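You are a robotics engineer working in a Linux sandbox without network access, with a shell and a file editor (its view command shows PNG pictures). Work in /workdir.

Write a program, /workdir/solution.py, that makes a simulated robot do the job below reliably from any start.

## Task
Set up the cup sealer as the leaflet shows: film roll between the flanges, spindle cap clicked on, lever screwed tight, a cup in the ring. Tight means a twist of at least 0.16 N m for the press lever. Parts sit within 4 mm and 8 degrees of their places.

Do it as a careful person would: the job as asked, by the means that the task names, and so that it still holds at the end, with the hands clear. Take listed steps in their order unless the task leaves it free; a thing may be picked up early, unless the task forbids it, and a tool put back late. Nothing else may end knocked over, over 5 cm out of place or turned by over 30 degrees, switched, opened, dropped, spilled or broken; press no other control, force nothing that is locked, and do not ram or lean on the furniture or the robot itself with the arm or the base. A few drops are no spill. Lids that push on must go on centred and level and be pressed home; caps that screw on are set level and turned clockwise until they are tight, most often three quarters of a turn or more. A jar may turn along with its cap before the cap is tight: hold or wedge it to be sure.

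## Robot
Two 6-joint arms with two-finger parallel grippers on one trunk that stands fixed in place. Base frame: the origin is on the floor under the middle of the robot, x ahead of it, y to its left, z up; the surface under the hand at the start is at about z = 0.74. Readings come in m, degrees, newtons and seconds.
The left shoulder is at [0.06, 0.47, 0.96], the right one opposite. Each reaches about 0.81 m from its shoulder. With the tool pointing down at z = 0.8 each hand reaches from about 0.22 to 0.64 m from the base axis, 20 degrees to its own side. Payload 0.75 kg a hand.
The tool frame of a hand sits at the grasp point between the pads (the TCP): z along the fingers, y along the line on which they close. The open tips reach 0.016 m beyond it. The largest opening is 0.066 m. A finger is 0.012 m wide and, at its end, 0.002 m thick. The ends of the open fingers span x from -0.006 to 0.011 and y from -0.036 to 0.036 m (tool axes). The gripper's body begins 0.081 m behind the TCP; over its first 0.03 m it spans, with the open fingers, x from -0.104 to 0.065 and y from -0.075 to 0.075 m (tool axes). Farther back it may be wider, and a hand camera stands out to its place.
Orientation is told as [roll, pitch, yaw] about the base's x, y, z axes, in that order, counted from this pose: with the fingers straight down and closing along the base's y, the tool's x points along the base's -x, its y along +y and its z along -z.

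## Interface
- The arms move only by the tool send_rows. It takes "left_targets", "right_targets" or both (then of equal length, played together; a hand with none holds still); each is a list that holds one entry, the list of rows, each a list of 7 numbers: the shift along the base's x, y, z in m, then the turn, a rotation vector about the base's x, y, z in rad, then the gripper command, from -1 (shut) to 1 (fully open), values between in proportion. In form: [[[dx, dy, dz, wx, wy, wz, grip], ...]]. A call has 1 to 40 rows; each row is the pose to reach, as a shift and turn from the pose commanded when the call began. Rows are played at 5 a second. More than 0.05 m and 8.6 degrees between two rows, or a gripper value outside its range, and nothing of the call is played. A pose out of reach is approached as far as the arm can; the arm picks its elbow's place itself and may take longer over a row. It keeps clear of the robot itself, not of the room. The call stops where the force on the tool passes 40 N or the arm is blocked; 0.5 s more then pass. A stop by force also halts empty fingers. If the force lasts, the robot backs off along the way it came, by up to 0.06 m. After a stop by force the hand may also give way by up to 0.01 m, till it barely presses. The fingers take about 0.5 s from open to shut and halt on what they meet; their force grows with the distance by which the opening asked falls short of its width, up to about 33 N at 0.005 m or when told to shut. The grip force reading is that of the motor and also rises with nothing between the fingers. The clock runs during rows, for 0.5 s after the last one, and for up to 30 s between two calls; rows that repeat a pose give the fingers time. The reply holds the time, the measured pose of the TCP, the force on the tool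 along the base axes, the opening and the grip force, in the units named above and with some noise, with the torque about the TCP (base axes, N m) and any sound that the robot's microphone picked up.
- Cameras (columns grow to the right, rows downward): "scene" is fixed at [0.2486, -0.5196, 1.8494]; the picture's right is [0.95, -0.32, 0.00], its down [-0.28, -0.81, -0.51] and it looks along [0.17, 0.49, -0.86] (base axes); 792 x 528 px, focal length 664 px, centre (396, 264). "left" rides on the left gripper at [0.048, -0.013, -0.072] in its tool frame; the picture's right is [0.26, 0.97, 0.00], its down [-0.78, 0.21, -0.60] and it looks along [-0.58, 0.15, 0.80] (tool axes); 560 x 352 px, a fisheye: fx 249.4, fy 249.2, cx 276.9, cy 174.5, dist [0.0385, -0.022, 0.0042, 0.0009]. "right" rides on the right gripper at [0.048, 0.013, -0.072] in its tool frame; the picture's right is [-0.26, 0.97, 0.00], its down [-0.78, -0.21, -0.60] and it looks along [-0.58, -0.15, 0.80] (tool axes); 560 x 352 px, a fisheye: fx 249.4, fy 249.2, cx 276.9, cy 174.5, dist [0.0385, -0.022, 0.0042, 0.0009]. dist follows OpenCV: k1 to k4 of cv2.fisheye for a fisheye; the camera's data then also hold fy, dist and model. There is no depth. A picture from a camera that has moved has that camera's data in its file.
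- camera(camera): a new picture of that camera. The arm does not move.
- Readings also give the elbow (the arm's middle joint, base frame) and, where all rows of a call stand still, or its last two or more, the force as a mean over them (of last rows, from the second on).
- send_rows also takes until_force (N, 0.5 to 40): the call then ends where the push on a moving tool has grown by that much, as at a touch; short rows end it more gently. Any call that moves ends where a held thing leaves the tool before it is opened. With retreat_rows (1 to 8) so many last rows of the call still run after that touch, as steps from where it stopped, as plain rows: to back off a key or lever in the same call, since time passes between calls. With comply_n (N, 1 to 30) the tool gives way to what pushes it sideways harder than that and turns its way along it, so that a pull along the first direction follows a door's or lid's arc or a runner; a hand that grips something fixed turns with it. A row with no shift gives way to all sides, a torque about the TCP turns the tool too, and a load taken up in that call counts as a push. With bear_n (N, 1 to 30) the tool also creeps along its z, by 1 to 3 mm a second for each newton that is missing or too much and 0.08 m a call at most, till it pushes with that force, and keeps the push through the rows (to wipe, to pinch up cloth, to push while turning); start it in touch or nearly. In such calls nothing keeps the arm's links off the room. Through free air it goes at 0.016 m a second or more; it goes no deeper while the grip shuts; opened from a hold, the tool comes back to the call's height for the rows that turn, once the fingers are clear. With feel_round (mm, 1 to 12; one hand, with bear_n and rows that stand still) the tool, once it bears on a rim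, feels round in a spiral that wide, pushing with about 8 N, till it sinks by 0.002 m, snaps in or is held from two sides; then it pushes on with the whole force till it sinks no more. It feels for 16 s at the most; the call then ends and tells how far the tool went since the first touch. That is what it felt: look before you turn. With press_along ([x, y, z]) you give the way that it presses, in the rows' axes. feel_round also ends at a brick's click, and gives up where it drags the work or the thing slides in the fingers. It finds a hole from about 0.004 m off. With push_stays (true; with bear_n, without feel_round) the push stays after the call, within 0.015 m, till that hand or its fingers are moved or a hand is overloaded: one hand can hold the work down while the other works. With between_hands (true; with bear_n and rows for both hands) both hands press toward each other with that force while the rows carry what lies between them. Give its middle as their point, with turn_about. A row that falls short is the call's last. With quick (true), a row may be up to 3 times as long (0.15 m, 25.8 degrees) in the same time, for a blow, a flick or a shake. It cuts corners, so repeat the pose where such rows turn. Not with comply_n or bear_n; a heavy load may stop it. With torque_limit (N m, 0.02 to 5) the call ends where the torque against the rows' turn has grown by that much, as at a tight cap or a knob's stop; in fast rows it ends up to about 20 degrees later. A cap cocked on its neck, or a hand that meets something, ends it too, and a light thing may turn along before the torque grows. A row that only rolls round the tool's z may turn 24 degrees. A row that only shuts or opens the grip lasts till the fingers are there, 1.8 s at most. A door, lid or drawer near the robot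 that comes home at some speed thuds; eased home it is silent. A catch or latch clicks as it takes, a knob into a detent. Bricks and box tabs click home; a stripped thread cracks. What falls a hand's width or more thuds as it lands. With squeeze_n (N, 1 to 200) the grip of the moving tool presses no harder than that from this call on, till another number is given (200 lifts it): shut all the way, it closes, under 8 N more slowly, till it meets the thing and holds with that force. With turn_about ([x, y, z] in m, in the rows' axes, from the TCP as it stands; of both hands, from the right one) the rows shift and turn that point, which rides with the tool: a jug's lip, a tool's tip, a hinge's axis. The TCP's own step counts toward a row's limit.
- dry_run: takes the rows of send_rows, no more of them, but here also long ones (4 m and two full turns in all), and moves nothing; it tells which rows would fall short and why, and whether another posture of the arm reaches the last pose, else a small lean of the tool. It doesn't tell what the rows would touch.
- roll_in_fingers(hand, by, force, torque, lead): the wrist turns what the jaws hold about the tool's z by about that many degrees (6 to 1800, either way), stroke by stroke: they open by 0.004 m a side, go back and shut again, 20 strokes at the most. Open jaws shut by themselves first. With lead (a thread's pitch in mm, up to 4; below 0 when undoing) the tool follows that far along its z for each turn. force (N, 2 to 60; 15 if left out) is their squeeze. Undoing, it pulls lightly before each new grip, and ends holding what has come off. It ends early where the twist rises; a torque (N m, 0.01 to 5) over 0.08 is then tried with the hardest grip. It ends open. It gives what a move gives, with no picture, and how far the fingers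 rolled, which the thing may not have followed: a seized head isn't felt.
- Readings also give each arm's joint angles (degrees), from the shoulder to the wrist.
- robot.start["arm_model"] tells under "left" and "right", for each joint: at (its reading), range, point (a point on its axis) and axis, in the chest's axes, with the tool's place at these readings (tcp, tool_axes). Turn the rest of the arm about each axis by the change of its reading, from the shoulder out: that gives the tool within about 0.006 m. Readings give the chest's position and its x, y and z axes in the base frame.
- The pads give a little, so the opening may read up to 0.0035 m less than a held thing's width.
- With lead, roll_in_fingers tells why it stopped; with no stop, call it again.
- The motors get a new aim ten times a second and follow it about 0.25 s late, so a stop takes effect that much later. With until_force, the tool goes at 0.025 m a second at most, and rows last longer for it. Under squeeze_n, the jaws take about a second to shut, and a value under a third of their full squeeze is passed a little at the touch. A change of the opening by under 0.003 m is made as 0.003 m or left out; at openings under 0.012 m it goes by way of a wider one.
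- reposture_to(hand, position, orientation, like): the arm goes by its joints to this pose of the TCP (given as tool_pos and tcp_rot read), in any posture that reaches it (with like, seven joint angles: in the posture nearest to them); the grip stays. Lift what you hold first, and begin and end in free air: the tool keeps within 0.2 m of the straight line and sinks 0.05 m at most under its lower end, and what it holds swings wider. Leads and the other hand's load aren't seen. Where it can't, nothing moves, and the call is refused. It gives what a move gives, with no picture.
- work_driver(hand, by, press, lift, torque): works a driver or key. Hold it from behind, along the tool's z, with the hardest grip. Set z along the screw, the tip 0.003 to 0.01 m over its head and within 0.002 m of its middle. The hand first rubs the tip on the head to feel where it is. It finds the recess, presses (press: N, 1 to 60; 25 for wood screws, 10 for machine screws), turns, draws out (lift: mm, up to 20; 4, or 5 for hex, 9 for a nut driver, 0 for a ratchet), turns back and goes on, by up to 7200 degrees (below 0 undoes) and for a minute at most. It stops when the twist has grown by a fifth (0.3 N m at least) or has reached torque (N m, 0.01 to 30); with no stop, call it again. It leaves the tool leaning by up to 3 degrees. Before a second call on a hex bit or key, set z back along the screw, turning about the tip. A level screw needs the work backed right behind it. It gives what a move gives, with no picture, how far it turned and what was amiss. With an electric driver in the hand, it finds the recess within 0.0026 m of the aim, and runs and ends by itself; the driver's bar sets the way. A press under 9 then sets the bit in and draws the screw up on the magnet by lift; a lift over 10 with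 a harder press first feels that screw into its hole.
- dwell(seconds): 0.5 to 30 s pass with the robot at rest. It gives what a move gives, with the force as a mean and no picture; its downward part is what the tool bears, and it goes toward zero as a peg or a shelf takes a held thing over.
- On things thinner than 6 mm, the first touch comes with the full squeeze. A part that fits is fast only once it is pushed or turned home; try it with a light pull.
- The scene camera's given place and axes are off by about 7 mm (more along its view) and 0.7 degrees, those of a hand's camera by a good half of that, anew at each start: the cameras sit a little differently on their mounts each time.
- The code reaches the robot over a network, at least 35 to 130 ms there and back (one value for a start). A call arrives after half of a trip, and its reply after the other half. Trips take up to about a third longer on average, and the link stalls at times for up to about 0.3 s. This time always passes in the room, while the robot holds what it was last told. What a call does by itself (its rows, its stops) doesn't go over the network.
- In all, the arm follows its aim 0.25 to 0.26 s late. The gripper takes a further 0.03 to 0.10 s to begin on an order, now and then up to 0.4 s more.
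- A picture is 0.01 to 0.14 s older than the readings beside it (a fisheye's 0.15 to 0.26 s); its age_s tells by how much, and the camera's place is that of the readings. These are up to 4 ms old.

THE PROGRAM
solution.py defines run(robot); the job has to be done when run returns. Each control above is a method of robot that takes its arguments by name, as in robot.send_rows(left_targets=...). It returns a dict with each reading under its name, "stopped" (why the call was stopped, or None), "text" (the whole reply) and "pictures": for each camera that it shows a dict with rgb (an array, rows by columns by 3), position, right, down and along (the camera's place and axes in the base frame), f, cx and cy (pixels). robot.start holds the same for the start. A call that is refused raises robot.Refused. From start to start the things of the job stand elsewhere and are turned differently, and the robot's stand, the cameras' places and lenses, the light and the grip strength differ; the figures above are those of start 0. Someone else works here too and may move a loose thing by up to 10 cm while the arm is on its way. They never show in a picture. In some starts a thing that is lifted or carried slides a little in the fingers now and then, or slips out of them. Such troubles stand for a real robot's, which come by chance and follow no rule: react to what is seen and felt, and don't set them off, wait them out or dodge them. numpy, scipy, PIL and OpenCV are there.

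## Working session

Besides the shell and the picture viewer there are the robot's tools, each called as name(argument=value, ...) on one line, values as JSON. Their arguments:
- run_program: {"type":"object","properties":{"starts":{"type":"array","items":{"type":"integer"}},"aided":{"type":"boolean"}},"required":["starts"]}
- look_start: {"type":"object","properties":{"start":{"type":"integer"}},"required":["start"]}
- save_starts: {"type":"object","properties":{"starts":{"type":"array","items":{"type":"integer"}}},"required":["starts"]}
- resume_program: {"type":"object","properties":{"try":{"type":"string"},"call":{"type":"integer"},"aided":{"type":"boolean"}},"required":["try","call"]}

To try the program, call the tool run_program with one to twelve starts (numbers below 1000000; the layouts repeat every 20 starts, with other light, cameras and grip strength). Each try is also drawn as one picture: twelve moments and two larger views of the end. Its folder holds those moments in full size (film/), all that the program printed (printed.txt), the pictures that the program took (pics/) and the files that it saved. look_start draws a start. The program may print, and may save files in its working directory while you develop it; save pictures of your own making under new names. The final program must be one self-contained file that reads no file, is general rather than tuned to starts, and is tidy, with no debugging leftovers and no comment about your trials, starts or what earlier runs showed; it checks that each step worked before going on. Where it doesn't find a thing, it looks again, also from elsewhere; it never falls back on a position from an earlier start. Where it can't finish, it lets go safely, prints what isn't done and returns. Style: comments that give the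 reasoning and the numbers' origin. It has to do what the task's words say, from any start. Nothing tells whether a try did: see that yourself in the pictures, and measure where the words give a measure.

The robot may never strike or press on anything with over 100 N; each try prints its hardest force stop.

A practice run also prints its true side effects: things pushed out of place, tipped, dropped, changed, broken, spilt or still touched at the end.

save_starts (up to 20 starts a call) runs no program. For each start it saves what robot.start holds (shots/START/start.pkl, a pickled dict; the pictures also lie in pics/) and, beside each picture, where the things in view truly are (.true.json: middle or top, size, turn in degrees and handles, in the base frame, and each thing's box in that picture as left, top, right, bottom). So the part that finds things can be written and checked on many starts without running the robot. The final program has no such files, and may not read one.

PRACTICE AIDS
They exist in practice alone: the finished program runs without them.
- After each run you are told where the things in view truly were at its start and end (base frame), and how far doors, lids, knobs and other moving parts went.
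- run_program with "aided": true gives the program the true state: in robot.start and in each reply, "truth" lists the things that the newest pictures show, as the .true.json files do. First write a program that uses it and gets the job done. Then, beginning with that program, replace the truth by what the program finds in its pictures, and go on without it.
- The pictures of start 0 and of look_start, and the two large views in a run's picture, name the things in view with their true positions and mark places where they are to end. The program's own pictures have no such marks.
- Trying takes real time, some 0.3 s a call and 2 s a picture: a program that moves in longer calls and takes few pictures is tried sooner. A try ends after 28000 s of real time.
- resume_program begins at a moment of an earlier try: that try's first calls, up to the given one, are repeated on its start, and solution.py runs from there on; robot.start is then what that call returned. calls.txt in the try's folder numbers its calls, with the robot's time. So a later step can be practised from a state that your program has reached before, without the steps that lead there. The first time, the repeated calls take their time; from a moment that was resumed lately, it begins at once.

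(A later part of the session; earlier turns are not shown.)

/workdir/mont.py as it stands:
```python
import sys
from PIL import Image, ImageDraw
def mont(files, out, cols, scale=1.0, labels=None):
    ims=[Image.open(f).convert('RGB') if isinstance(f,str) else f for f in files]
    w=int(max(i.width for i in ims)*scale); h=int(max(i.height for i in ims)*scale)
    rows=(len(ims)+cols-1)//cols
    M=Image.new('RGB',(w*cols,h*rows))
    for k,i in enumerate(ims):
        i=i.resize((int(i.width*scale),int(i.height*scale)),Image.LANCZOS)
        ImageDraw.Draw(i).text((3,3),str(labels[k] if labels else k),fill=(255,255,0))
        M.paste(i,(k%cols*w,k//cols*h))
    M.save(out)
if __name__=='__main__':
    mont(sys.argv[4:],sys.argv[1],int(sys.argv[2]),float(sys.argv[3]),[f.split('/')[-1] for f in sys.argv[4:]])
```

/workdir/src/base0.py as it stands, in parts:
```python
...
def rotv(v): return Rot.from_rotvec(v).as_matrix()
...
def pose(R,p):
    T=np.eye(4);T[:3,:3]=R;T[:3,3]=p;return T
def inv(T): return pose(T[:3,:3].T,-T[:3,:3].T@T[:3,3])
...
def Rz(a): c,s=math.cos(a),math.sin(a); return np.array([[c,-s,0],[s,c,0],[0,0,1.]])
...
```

View /workdir/tmp/a.png

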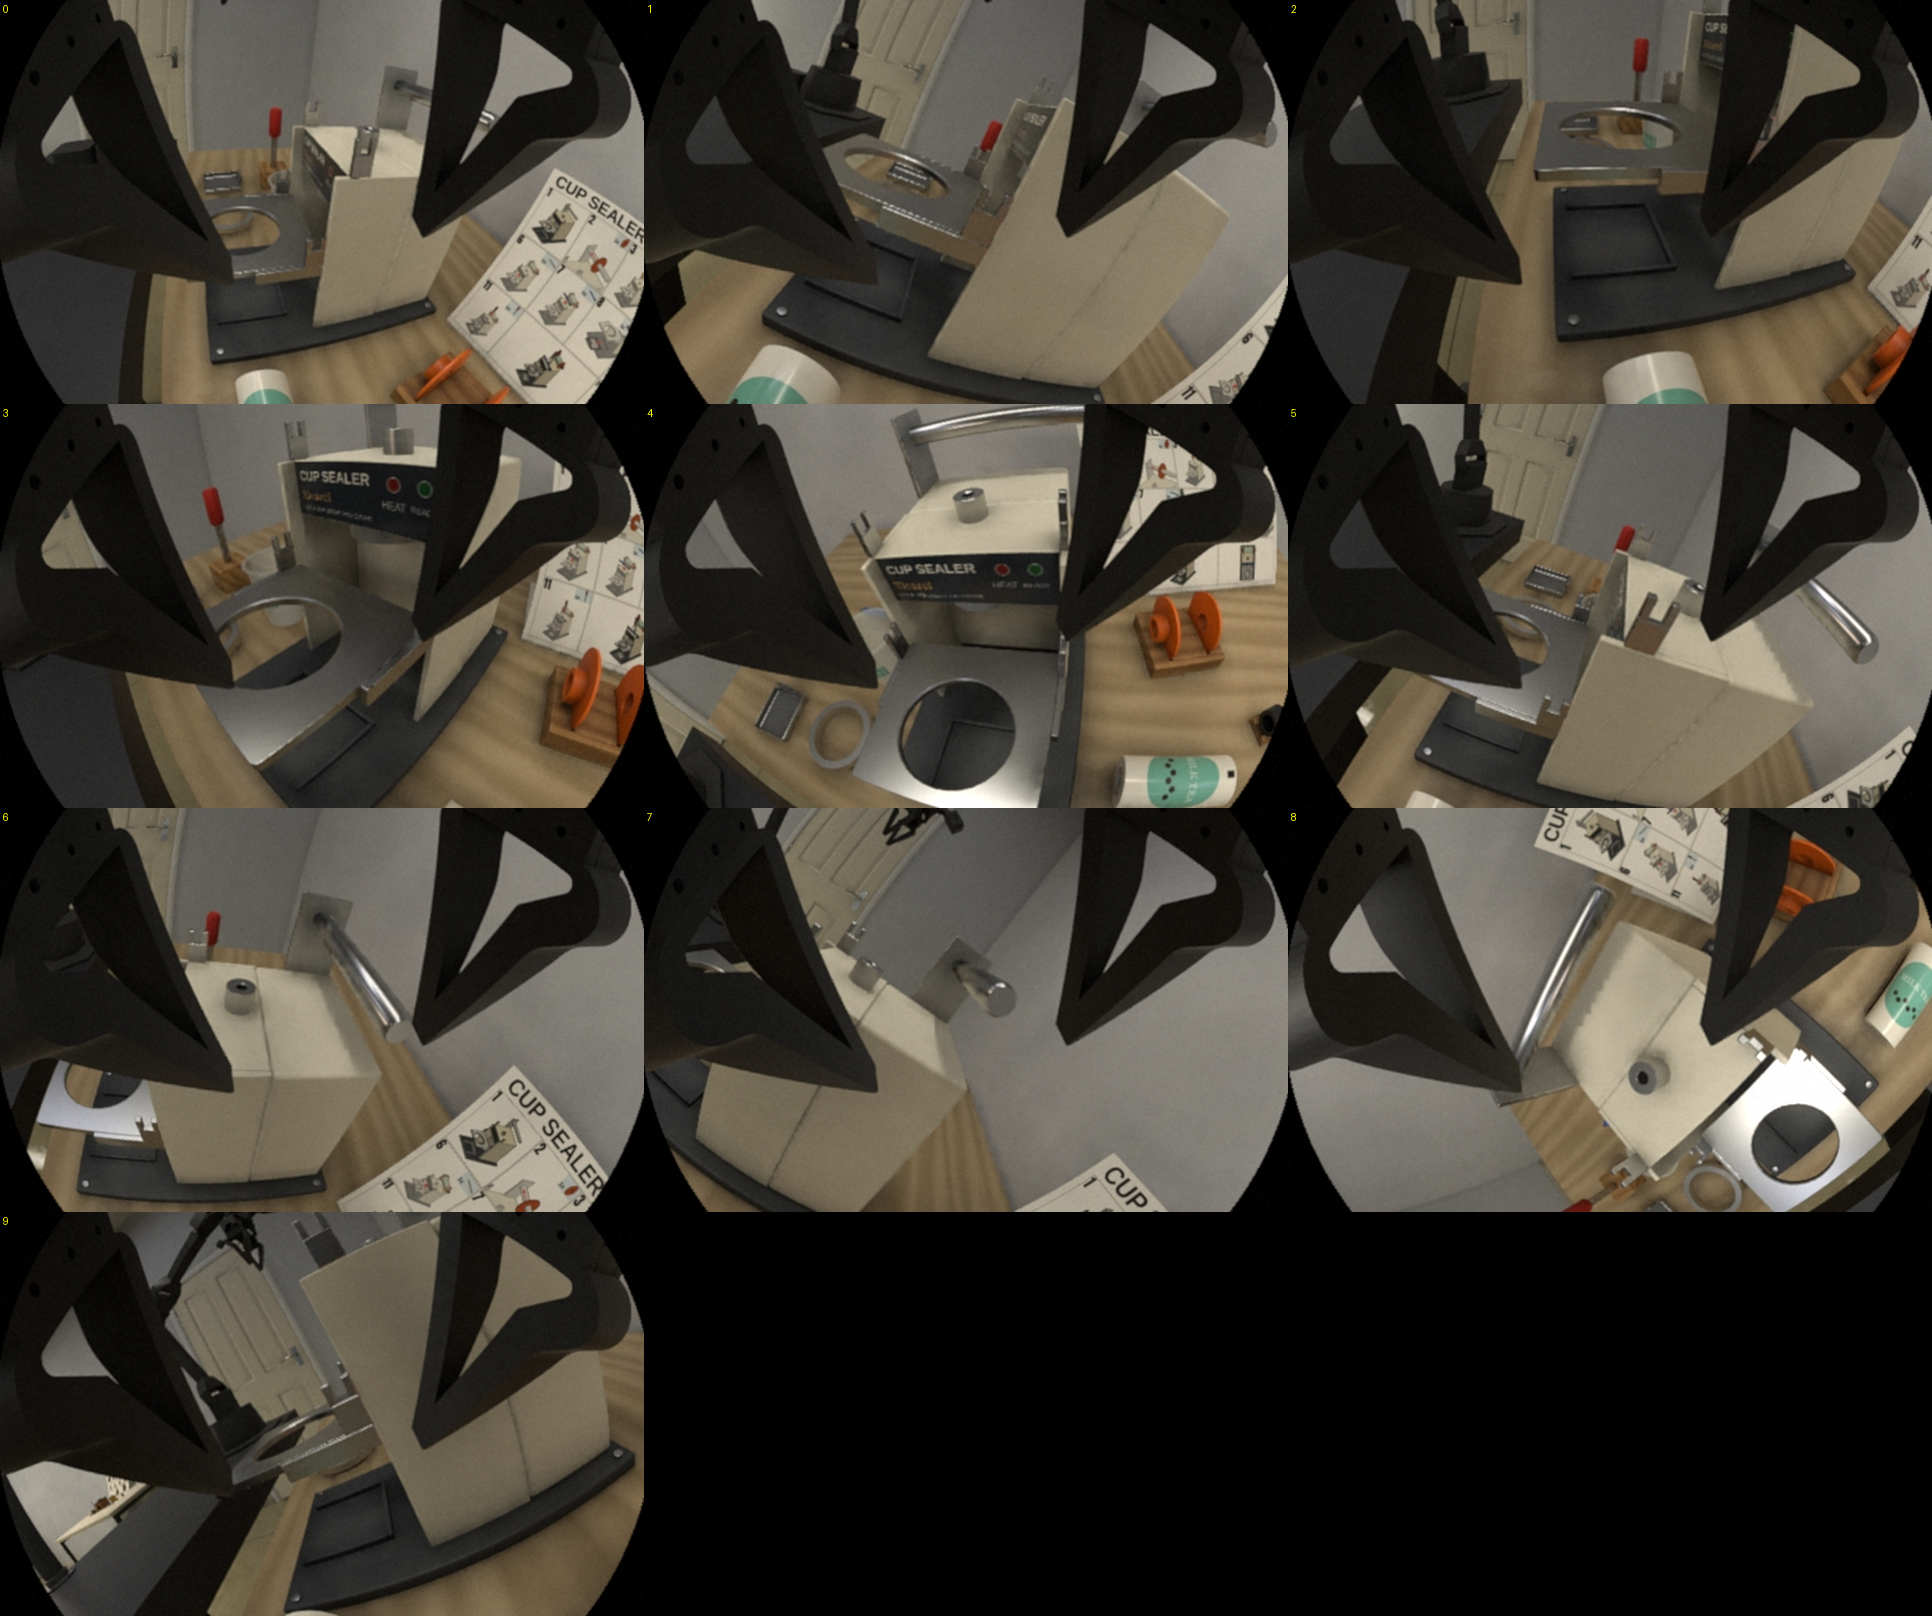

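View /workdir/tmp/b.png

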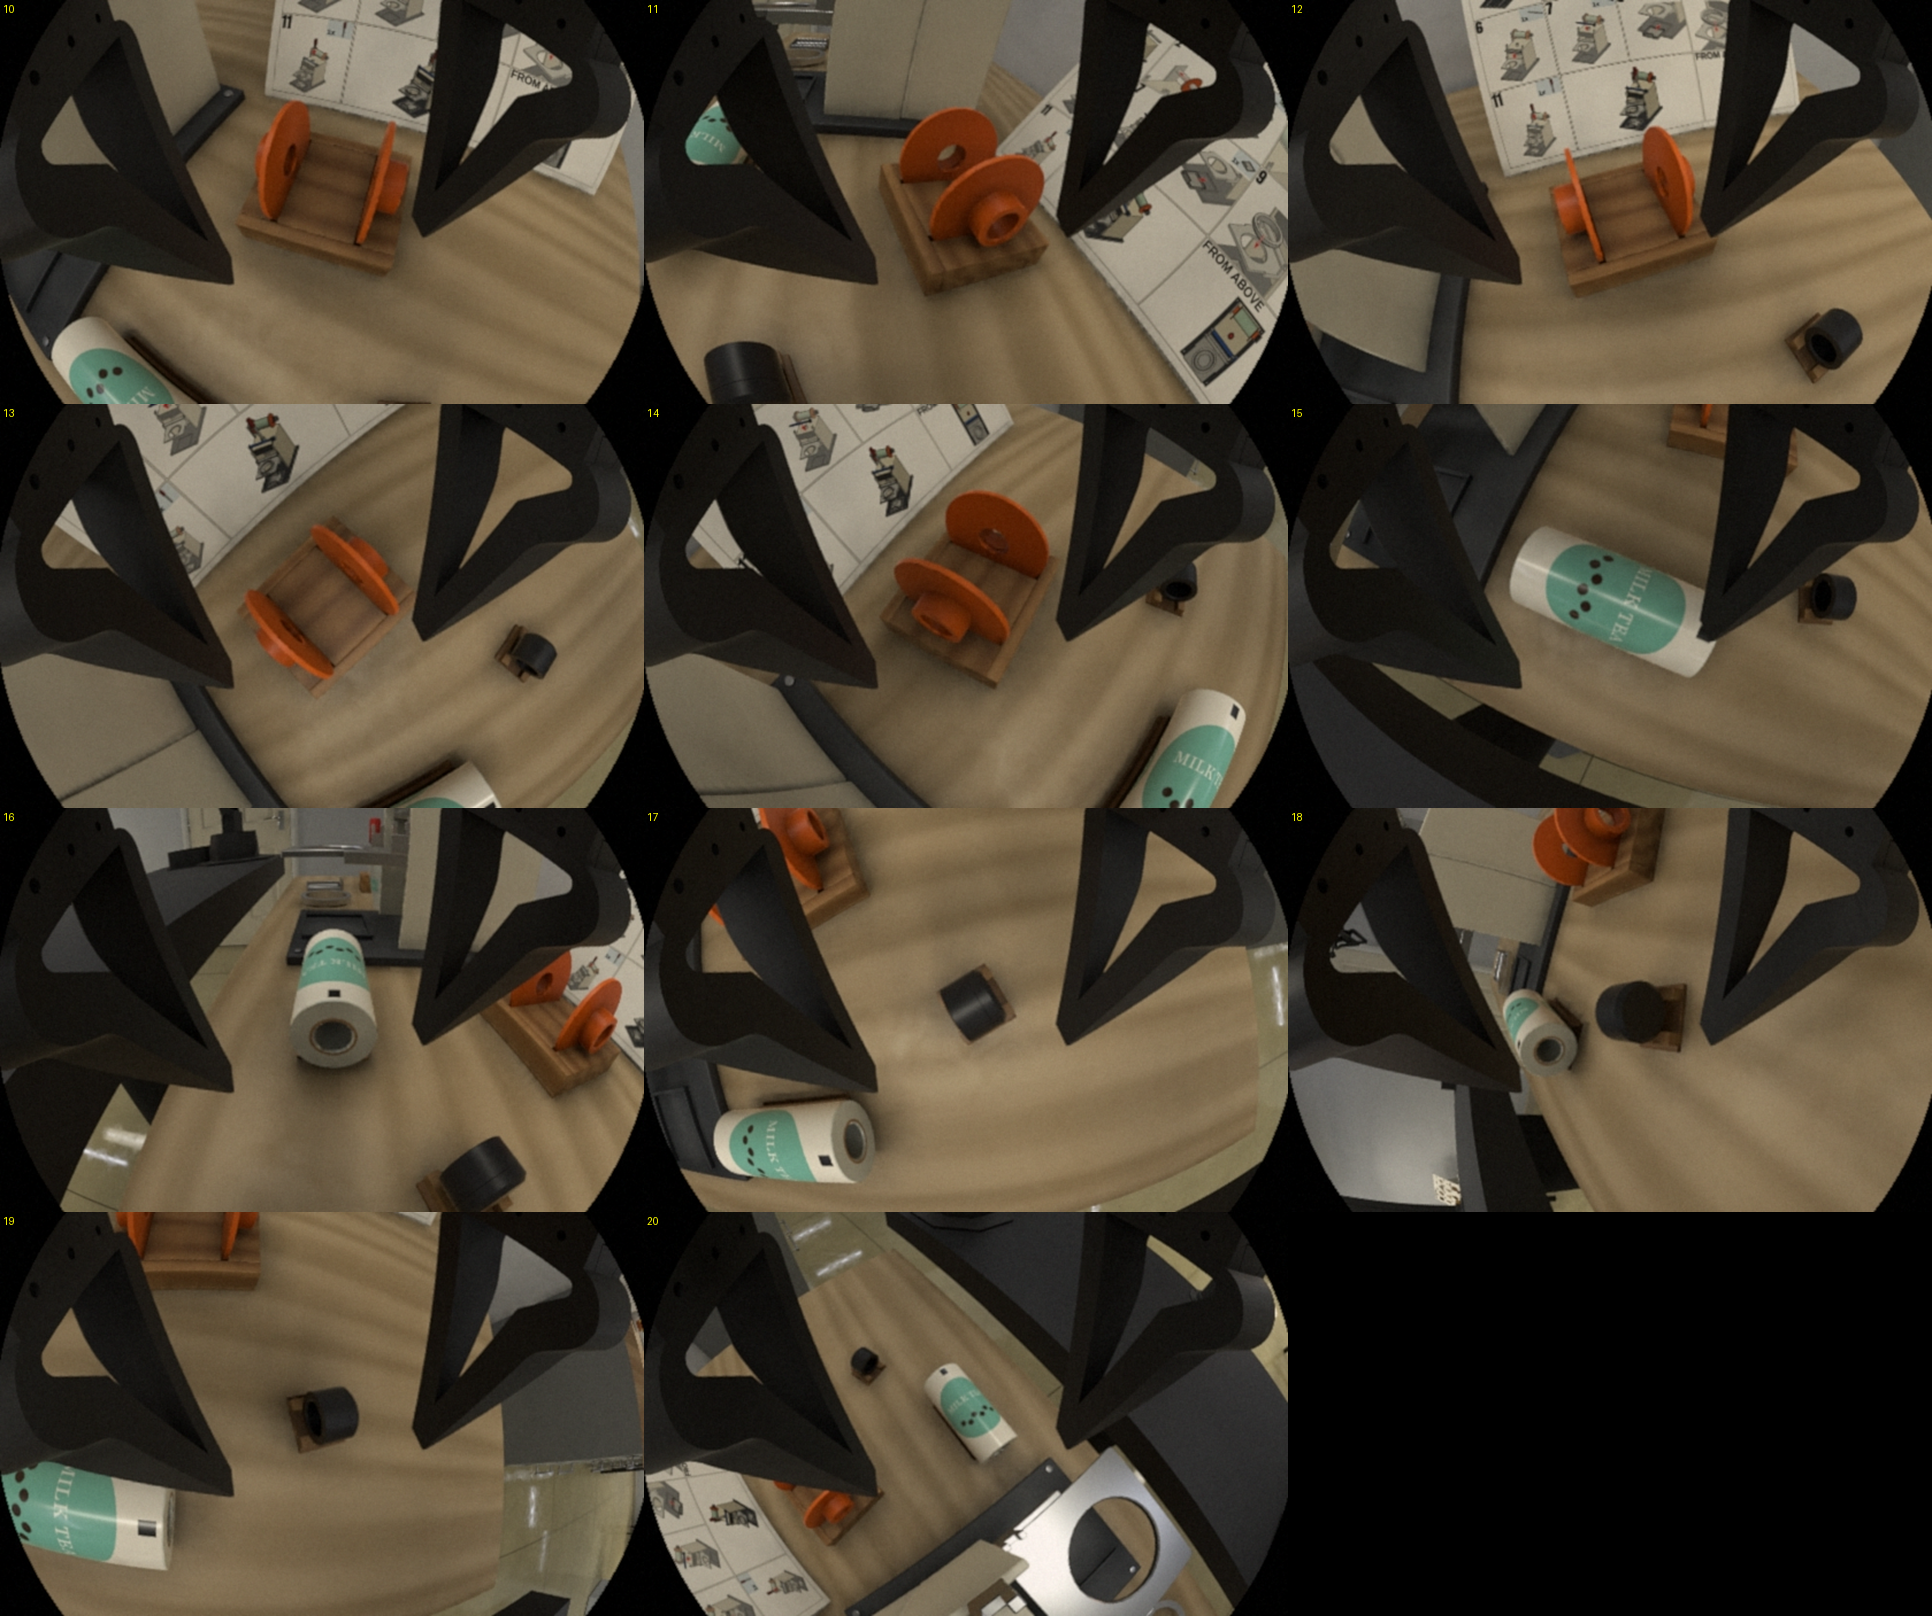

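View /workdir/tmp/c.png

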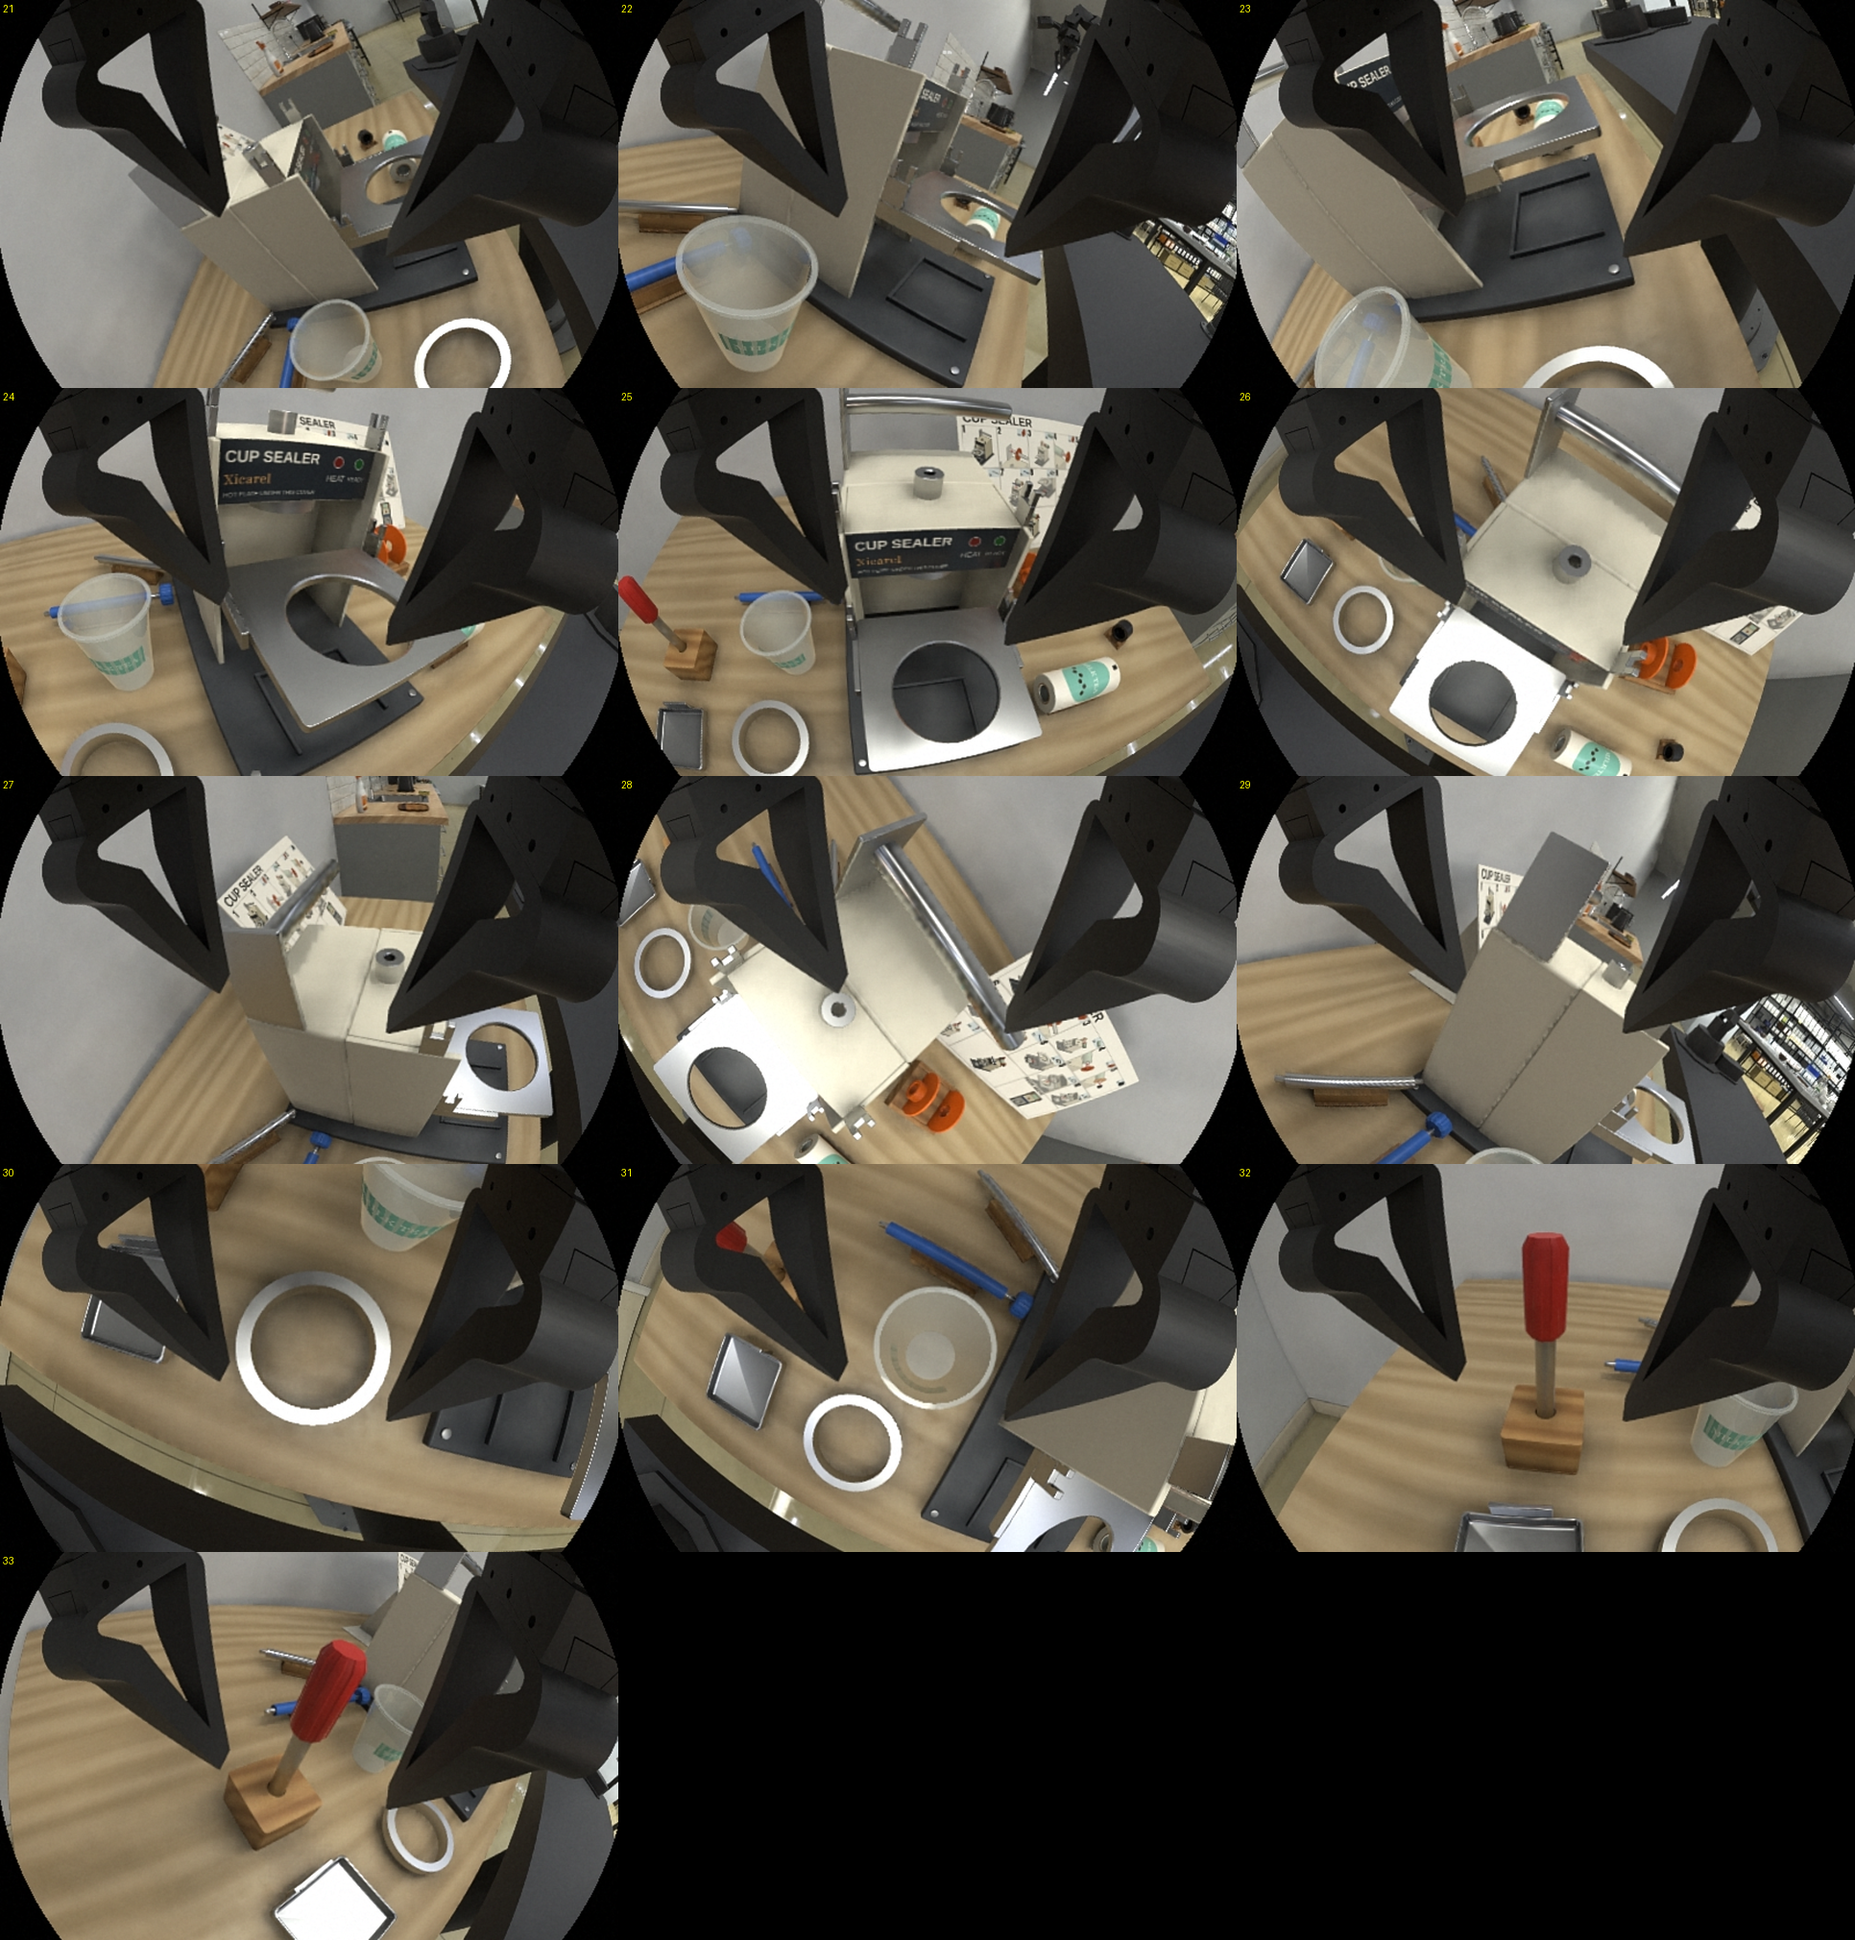

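```bash
cd /workdir
cat > ba0.py <<'E'
exec(open('src/base0.py').read())
from scipy.optimize import least_squares
log=pickle.load(open('runs/004_start0/log.pkl','rb'))
P0=dict(bx=.172,by=.1,bz=.012,sx=.16,sy=.088,wx0=-.03,wx1=.16,wy=.08,wz=.235,px0=.11,px1=.16,py=.076,pz=.33,ax=.135,az=.3,tip=-.1,ox=.04,oz=.255,tx0=-.17,tx1=-.03,ty=.07,tz=.12,hx=-.1,rx0=-.15,rx1=-.07,ry=.05,rz=.016,cx=-.02,cy=.074,cz=.18)
def pts(p):
    g=type('o',(),p)
    return dict(sFR=(-g.sx,-g.sy,g.bz+.001),sFL=(-g.sx,g.sy,g.bz+.001),sBR=(g.sx,-g.sy,g.bz+.001),bFR=(-g.bx,-g.by,g.bz),wRbf=(g.wx0,-g.wy,g.bz),wLbf=(g.wx0,g.wy,g.bz),wRtf=(g.wx0,-g.wy,g.wz),wLtf=(g.wx0,g.wy,g.wz),wRtb=(g.wx1,-g.wy,g.wz),wLtb=(g.wx1,g.wy,g.wz),wRbb=(g.wx1,-g.wy,g.bz),wLbb=(g.wx1,g.wy,g.bz),
     ptf=(g.px0,g.py,g.pz),ptb=(g.px1,g.py,g.pz),root=(g.ax,g.py-.003,g.az),tip=(g.ax,g.tip,g.az),boss=(g.ox,0,g.oz),tFR=(g.tx0,-g.ty,g.tz),tFL=(g.tx0,g.ty,g.tz),tBL=(g.tx1,g.ty,g.tz),tBR=(g.tx1,-g.ty,g.tz),hole=(g.hx,0,g.tz),
     rRf=(g.rx0,-g.ry,g.rz),rRb=(g.rx1,-g.ry,g.rz),rLf=(g.rx0,g.ry,g.rz),rLb=(g.rx1,g.ry,g.rz),cTL=(g.cx,g.cy,g.wz),cTR=(g.cx,-g.cy,g.wz),cBL=(g.cx,g.cy,g.cz),cBR=(g.cx,-g.cy,g.cz))
C={0:'sFR 220 351 sBR 428 306 wRbf 314 325 wRtf 334 179 wLtf 294 126 ptf 383 67 ptb 417 71 root 399 85',
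1:'sFR 781 311 wRbf 929 356 wRtf 1066 100 wRtb 1228 215 sBR 1097 398 tip 1270 133 wLtf 1015 101',
2:'sFR 1573 319 sBR 1848 267 sFL 1563 190 bFR 1558 328 wRbf 1717 288 tFR 1536 172 tFL 1541 104 rRf 1573 275 rRb 1673 267 rLf 1567 208 rLb 1646 205 wLtf 1692 14',
3:'wRbf 415 718 wLtf 279 464 sBR 498 633 tFR 252 765 tBL 302 566 cBL 302 511 cTL 295 462',
4:'cTL 876 558 cBL 893 601 boss 968 493 tBL 907 645 tFL 853 775 wLtf 865 560 root 912 432 ptf 903 415',
5:'wRtf 1599 636 wRbf 1538 780 wRtb 1812 706 sFR 1427 751 tip 1866 652 wLtf 1617 551',
6:'sFR 85 1183 sBR 317 1182 wRbf 178 1183 wRtb 379 1074 tip 397 1031 root 320 917 ptf 305 893 ptb 351 903 boss 239 987 tFR 37 1122 wRbb 310 1180',
7:'tip 1000 999 wRtb 966 1087 wRbf 697 1138 ptf 958 939 ptb 988 964',
8:'boss 1643 1078 wRtb 1618 922 tip 1601 890 sFR 1869 1084 sFL 1775 1168 tFR 1885 1140',
9:'sFR 296 1598 sBR 618 1453 wRbf 435 1545 wRtf 300 1279 rRf 305 1565 rRb 393 1534 rLb 384 1484 rLf 316 1506',
21:'sFL 472 274 wLbf 381 292 wLtf 299 177 wRtf 318 117 wLtb 183 229 ptb 131 175',
22:'sFL 965 374 sFR 1000 281 wLbf 861 299 wLtf 934 77 wLtb 783 37 rLb 898 298 rRb 931 255 rLf 977 343 rRf 996 281 tFL 1050 285',
23:'sFL 1632 272 sFR 1610 161 wLbf 1497 290 rLb 1531 256 rRb 1532 196 rLf 1627 238 rRf 1602 176 tFL 1617 126 tFR 1594 78',
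24:'sFR 416 701 wLbf 223 668 cTL 222 443 cTR 381 454 cBL 221 507 cBR 369 505 tFL 309 735 tBR 363 554 wRtf 392 455',
25:'sFL 872 772 tFR 1052 743 cTL 856 536 cTR 1028 533 cBL 862 583 cBR 1019 576 boss 939 477 tip 1022 414 root 858 404 tBR 1011 613 hole 957 698',
26:'boss 1591 566 tFL 1406 716 hole 1489 711 root 1577 415',
27:'boss 394 967 sFL 504 1168 wLbf 424 1149 wLtf 465 1071 wLtb 243 1034 ptb 226 940 ptf 279 941 tFL 558 1128 tFR 546 1023 hole 507 1067 tip 338 871',
28:'boss 848 1021 tip 1022 1054 root 892 860 ptb 935 824 ptf 869 843 tFL 661 1073 hole 735 1099',
29:'ptb 1569 842 ptf 1624 866 wLtb 1511 938 wLtf 1687 1057 wLbb 1431 1097'}
obs={}
for v,s in C.items():
    w=s.split(); k=1.15 if v<21 else 1.15*1876/1932; j=v if v<21 else v-21
    ox=(j%3)*644*k/1.15; oy=(j//3)*404*k/1.15
    obs[v]=[(w[i],np.array([559.5-(float(w[i+1])-ox)/k,351.5-(float(w[i+2])-oy)/k])) for i in range(0,len(w),3)]
def proj(p,X):
    r=np.hypot(X[:,0],X[:,1]);t=np.arctan2(r,X[:,2]);d=p['dist'];td=t*(1+d[0]*t**2+d[1]*t**4+d[2]*t**6+d[3]*t**8)
    return np.c_[p['cx']+p['f']*td*X[:,0]/r,p['cy']+p['fy']*td*X[:,1]/r]
V=list(obs);N=list(P0)
pics={v:log[v][3]['pictures'][log[v][1]] for v in V}
def cam(v,d):
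    p=pics[v];T=pose(np.c_[p['right'],p['down'],p['along']],p['position']); return T@pose(rotv(d[:3]),d[3:])
def res(x):
    p=dict(zip(N,x[:len(N)]));Q=pts(p);s=x[len(N):len(N)+3];S=pose(Rz(s[2]),[s[0],s[1],.74]);out=[]
    for i,v in enumerate(V):
        d=x[len(N)+3+6*i:][:6];M=inv(cam(v,d))@S
        X=np.array([Q[n] for n,_ in obs[v]])@M[:3,:3].T+M[:3,3]
        out+=[(proj(pics[v],X)-[u for _,u in obs[v]]).ravel(),d[:3]/.06,d[3:]/.008]
    out.append([(p['bz']-.012)/.0005])
    return np.concatenate(out)
x=np.r_[list(P0.values()),.431,.107,0,np.zeros(6*len(V))]
r=least_squares(res,x,loss='soft_l1',f_scale=2,x_scale=.01);x=r.x
print({n:round(a*1000,1) for n,a in zip(N,x.tolist())},x[len(N):len(N)+3],np.median(np.abs(r.fun)))
for i,v in enumerate(V):
    d=x[len(N)+3+6*i:][:6];print(v,np.degrees(d[:3]).round(1),(d[3:]*1000).round(1))
s=x[len(N):len(N)+3];S=pose(Rz(s[2]),[s[0],s[1],.74])
pickle.dump({v:inv(cam(v,x[len(N)+3+6*i:][:6]))@S for i,v in enumerate(V)},open('tmp/ba0.pkl','wb'))
E
python3 ba0.py
```

```text
{'bx': 173.6, 'by': 103.4, 'bz': 12.1, 'sx': 161.5, 'sy': 96.8, 'wx0': -28.7, 'wx1': 159.7, 'wy': 82.6, 'wz': 241.8, 'px0': 101.5, 'px1': 155.4, 'py': 81.2, 'pz': 341.4, 'ax': 126.4, 'az': 314.3, 'tip': -109.5, 'ox': 41.8, 'oz': 264.4, 'tx0': -179.0, 'tx1': -29.3, 'ty': 77.8, 'tz': 133.3, 'hx': -115.0, 'rx0': -158.6, 'rx1': -61.4, 'ry': 53.7, 'rz': 16.8, 'cx': -19.9, 'cy': 75.5, 'cz': 190.3} [ 0.43692411  0.09726951 -0.0148969 ] 0.46335203574830075
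0 [0.2 2.  0.1] [-5.4 -0.8  0. ]
1 [ 0.3 -0.1 -0.4] [1.7 0.1 0.8]
2 [-0.3  0.7  0.1] [ 1.2 -2.   1.9]
3 [ 1.7  1.9 -0.7] [-4.6  4.8 -0.7]
4 [ 0.9 -2.9 -1.1] [15.4 -2.3 -0.4]
5 [-0.2  1.7 -0.5] [-4.3 -2.5 -0.2]
6 [ 0.1  1.8 -0.7] [-2.8 -3.3  2.1]
7 [ 0.3 -0.4 -1.1] [ 2.7 -0.3 -5. ]
8 [ 1.5  1.9 -0.6] [-6.1  7.8  0.9]
9 [-1.   0.8 -0.9] [1.4 0.5 2.6]
21 [ 0.8 -0.7  0.1] [-1.7 -4.9 -1.6]
22 [ 1.5 -0.2 -0. ] [-1.   2.7 -5.1]
23 [-0.2 -0.3 -0.4] [ -1.8 -11.9  -2.4]
24 [ 1.7 -0.3  0.8] [ 0.  -3.9 -1.9]
25 [0.9 0.2 0.8] [-3.7 -6.7  0.4]
26 [1.8 0.4 1.9] [-7.  -0.3 -1.2]
27 [ 1.3 -1.3  0.6] [ 0.2 -0.3  1.3]
28 [2.  0.3 1. ] [-5.2 -1.9 -1.9]
29 [-1.4 -2.   0.3] [  3.  -12.7   1.5]
```

```bash
cd /workdir; python3 - <<'E'
from mont import *
import pickle
log=pickle.load(open('runs/004_start0/log.pkl','rb'))
def crop(v,cx,cy,w=70):
    im=Image.fromarray(log[v][3]['pictures'][log[v][1]]['rgb']).rotate(180)
    return im.crop((cx-w,cy-w,cx+w,cy+w)).resize((560,560),Image.BICUBIC)
L=[(5,315,200,50),(5,215,260,50),(3,255,90,70),(2,320,110,70),(31,400,290,50),(28,120,180,50),(9,290,170,70),(24,340,90,70),(22,280,170,70)]
mont([crop(*a) for a in L],'tmp/a.png',3,1,L)
E
```

```text
(no output)
```

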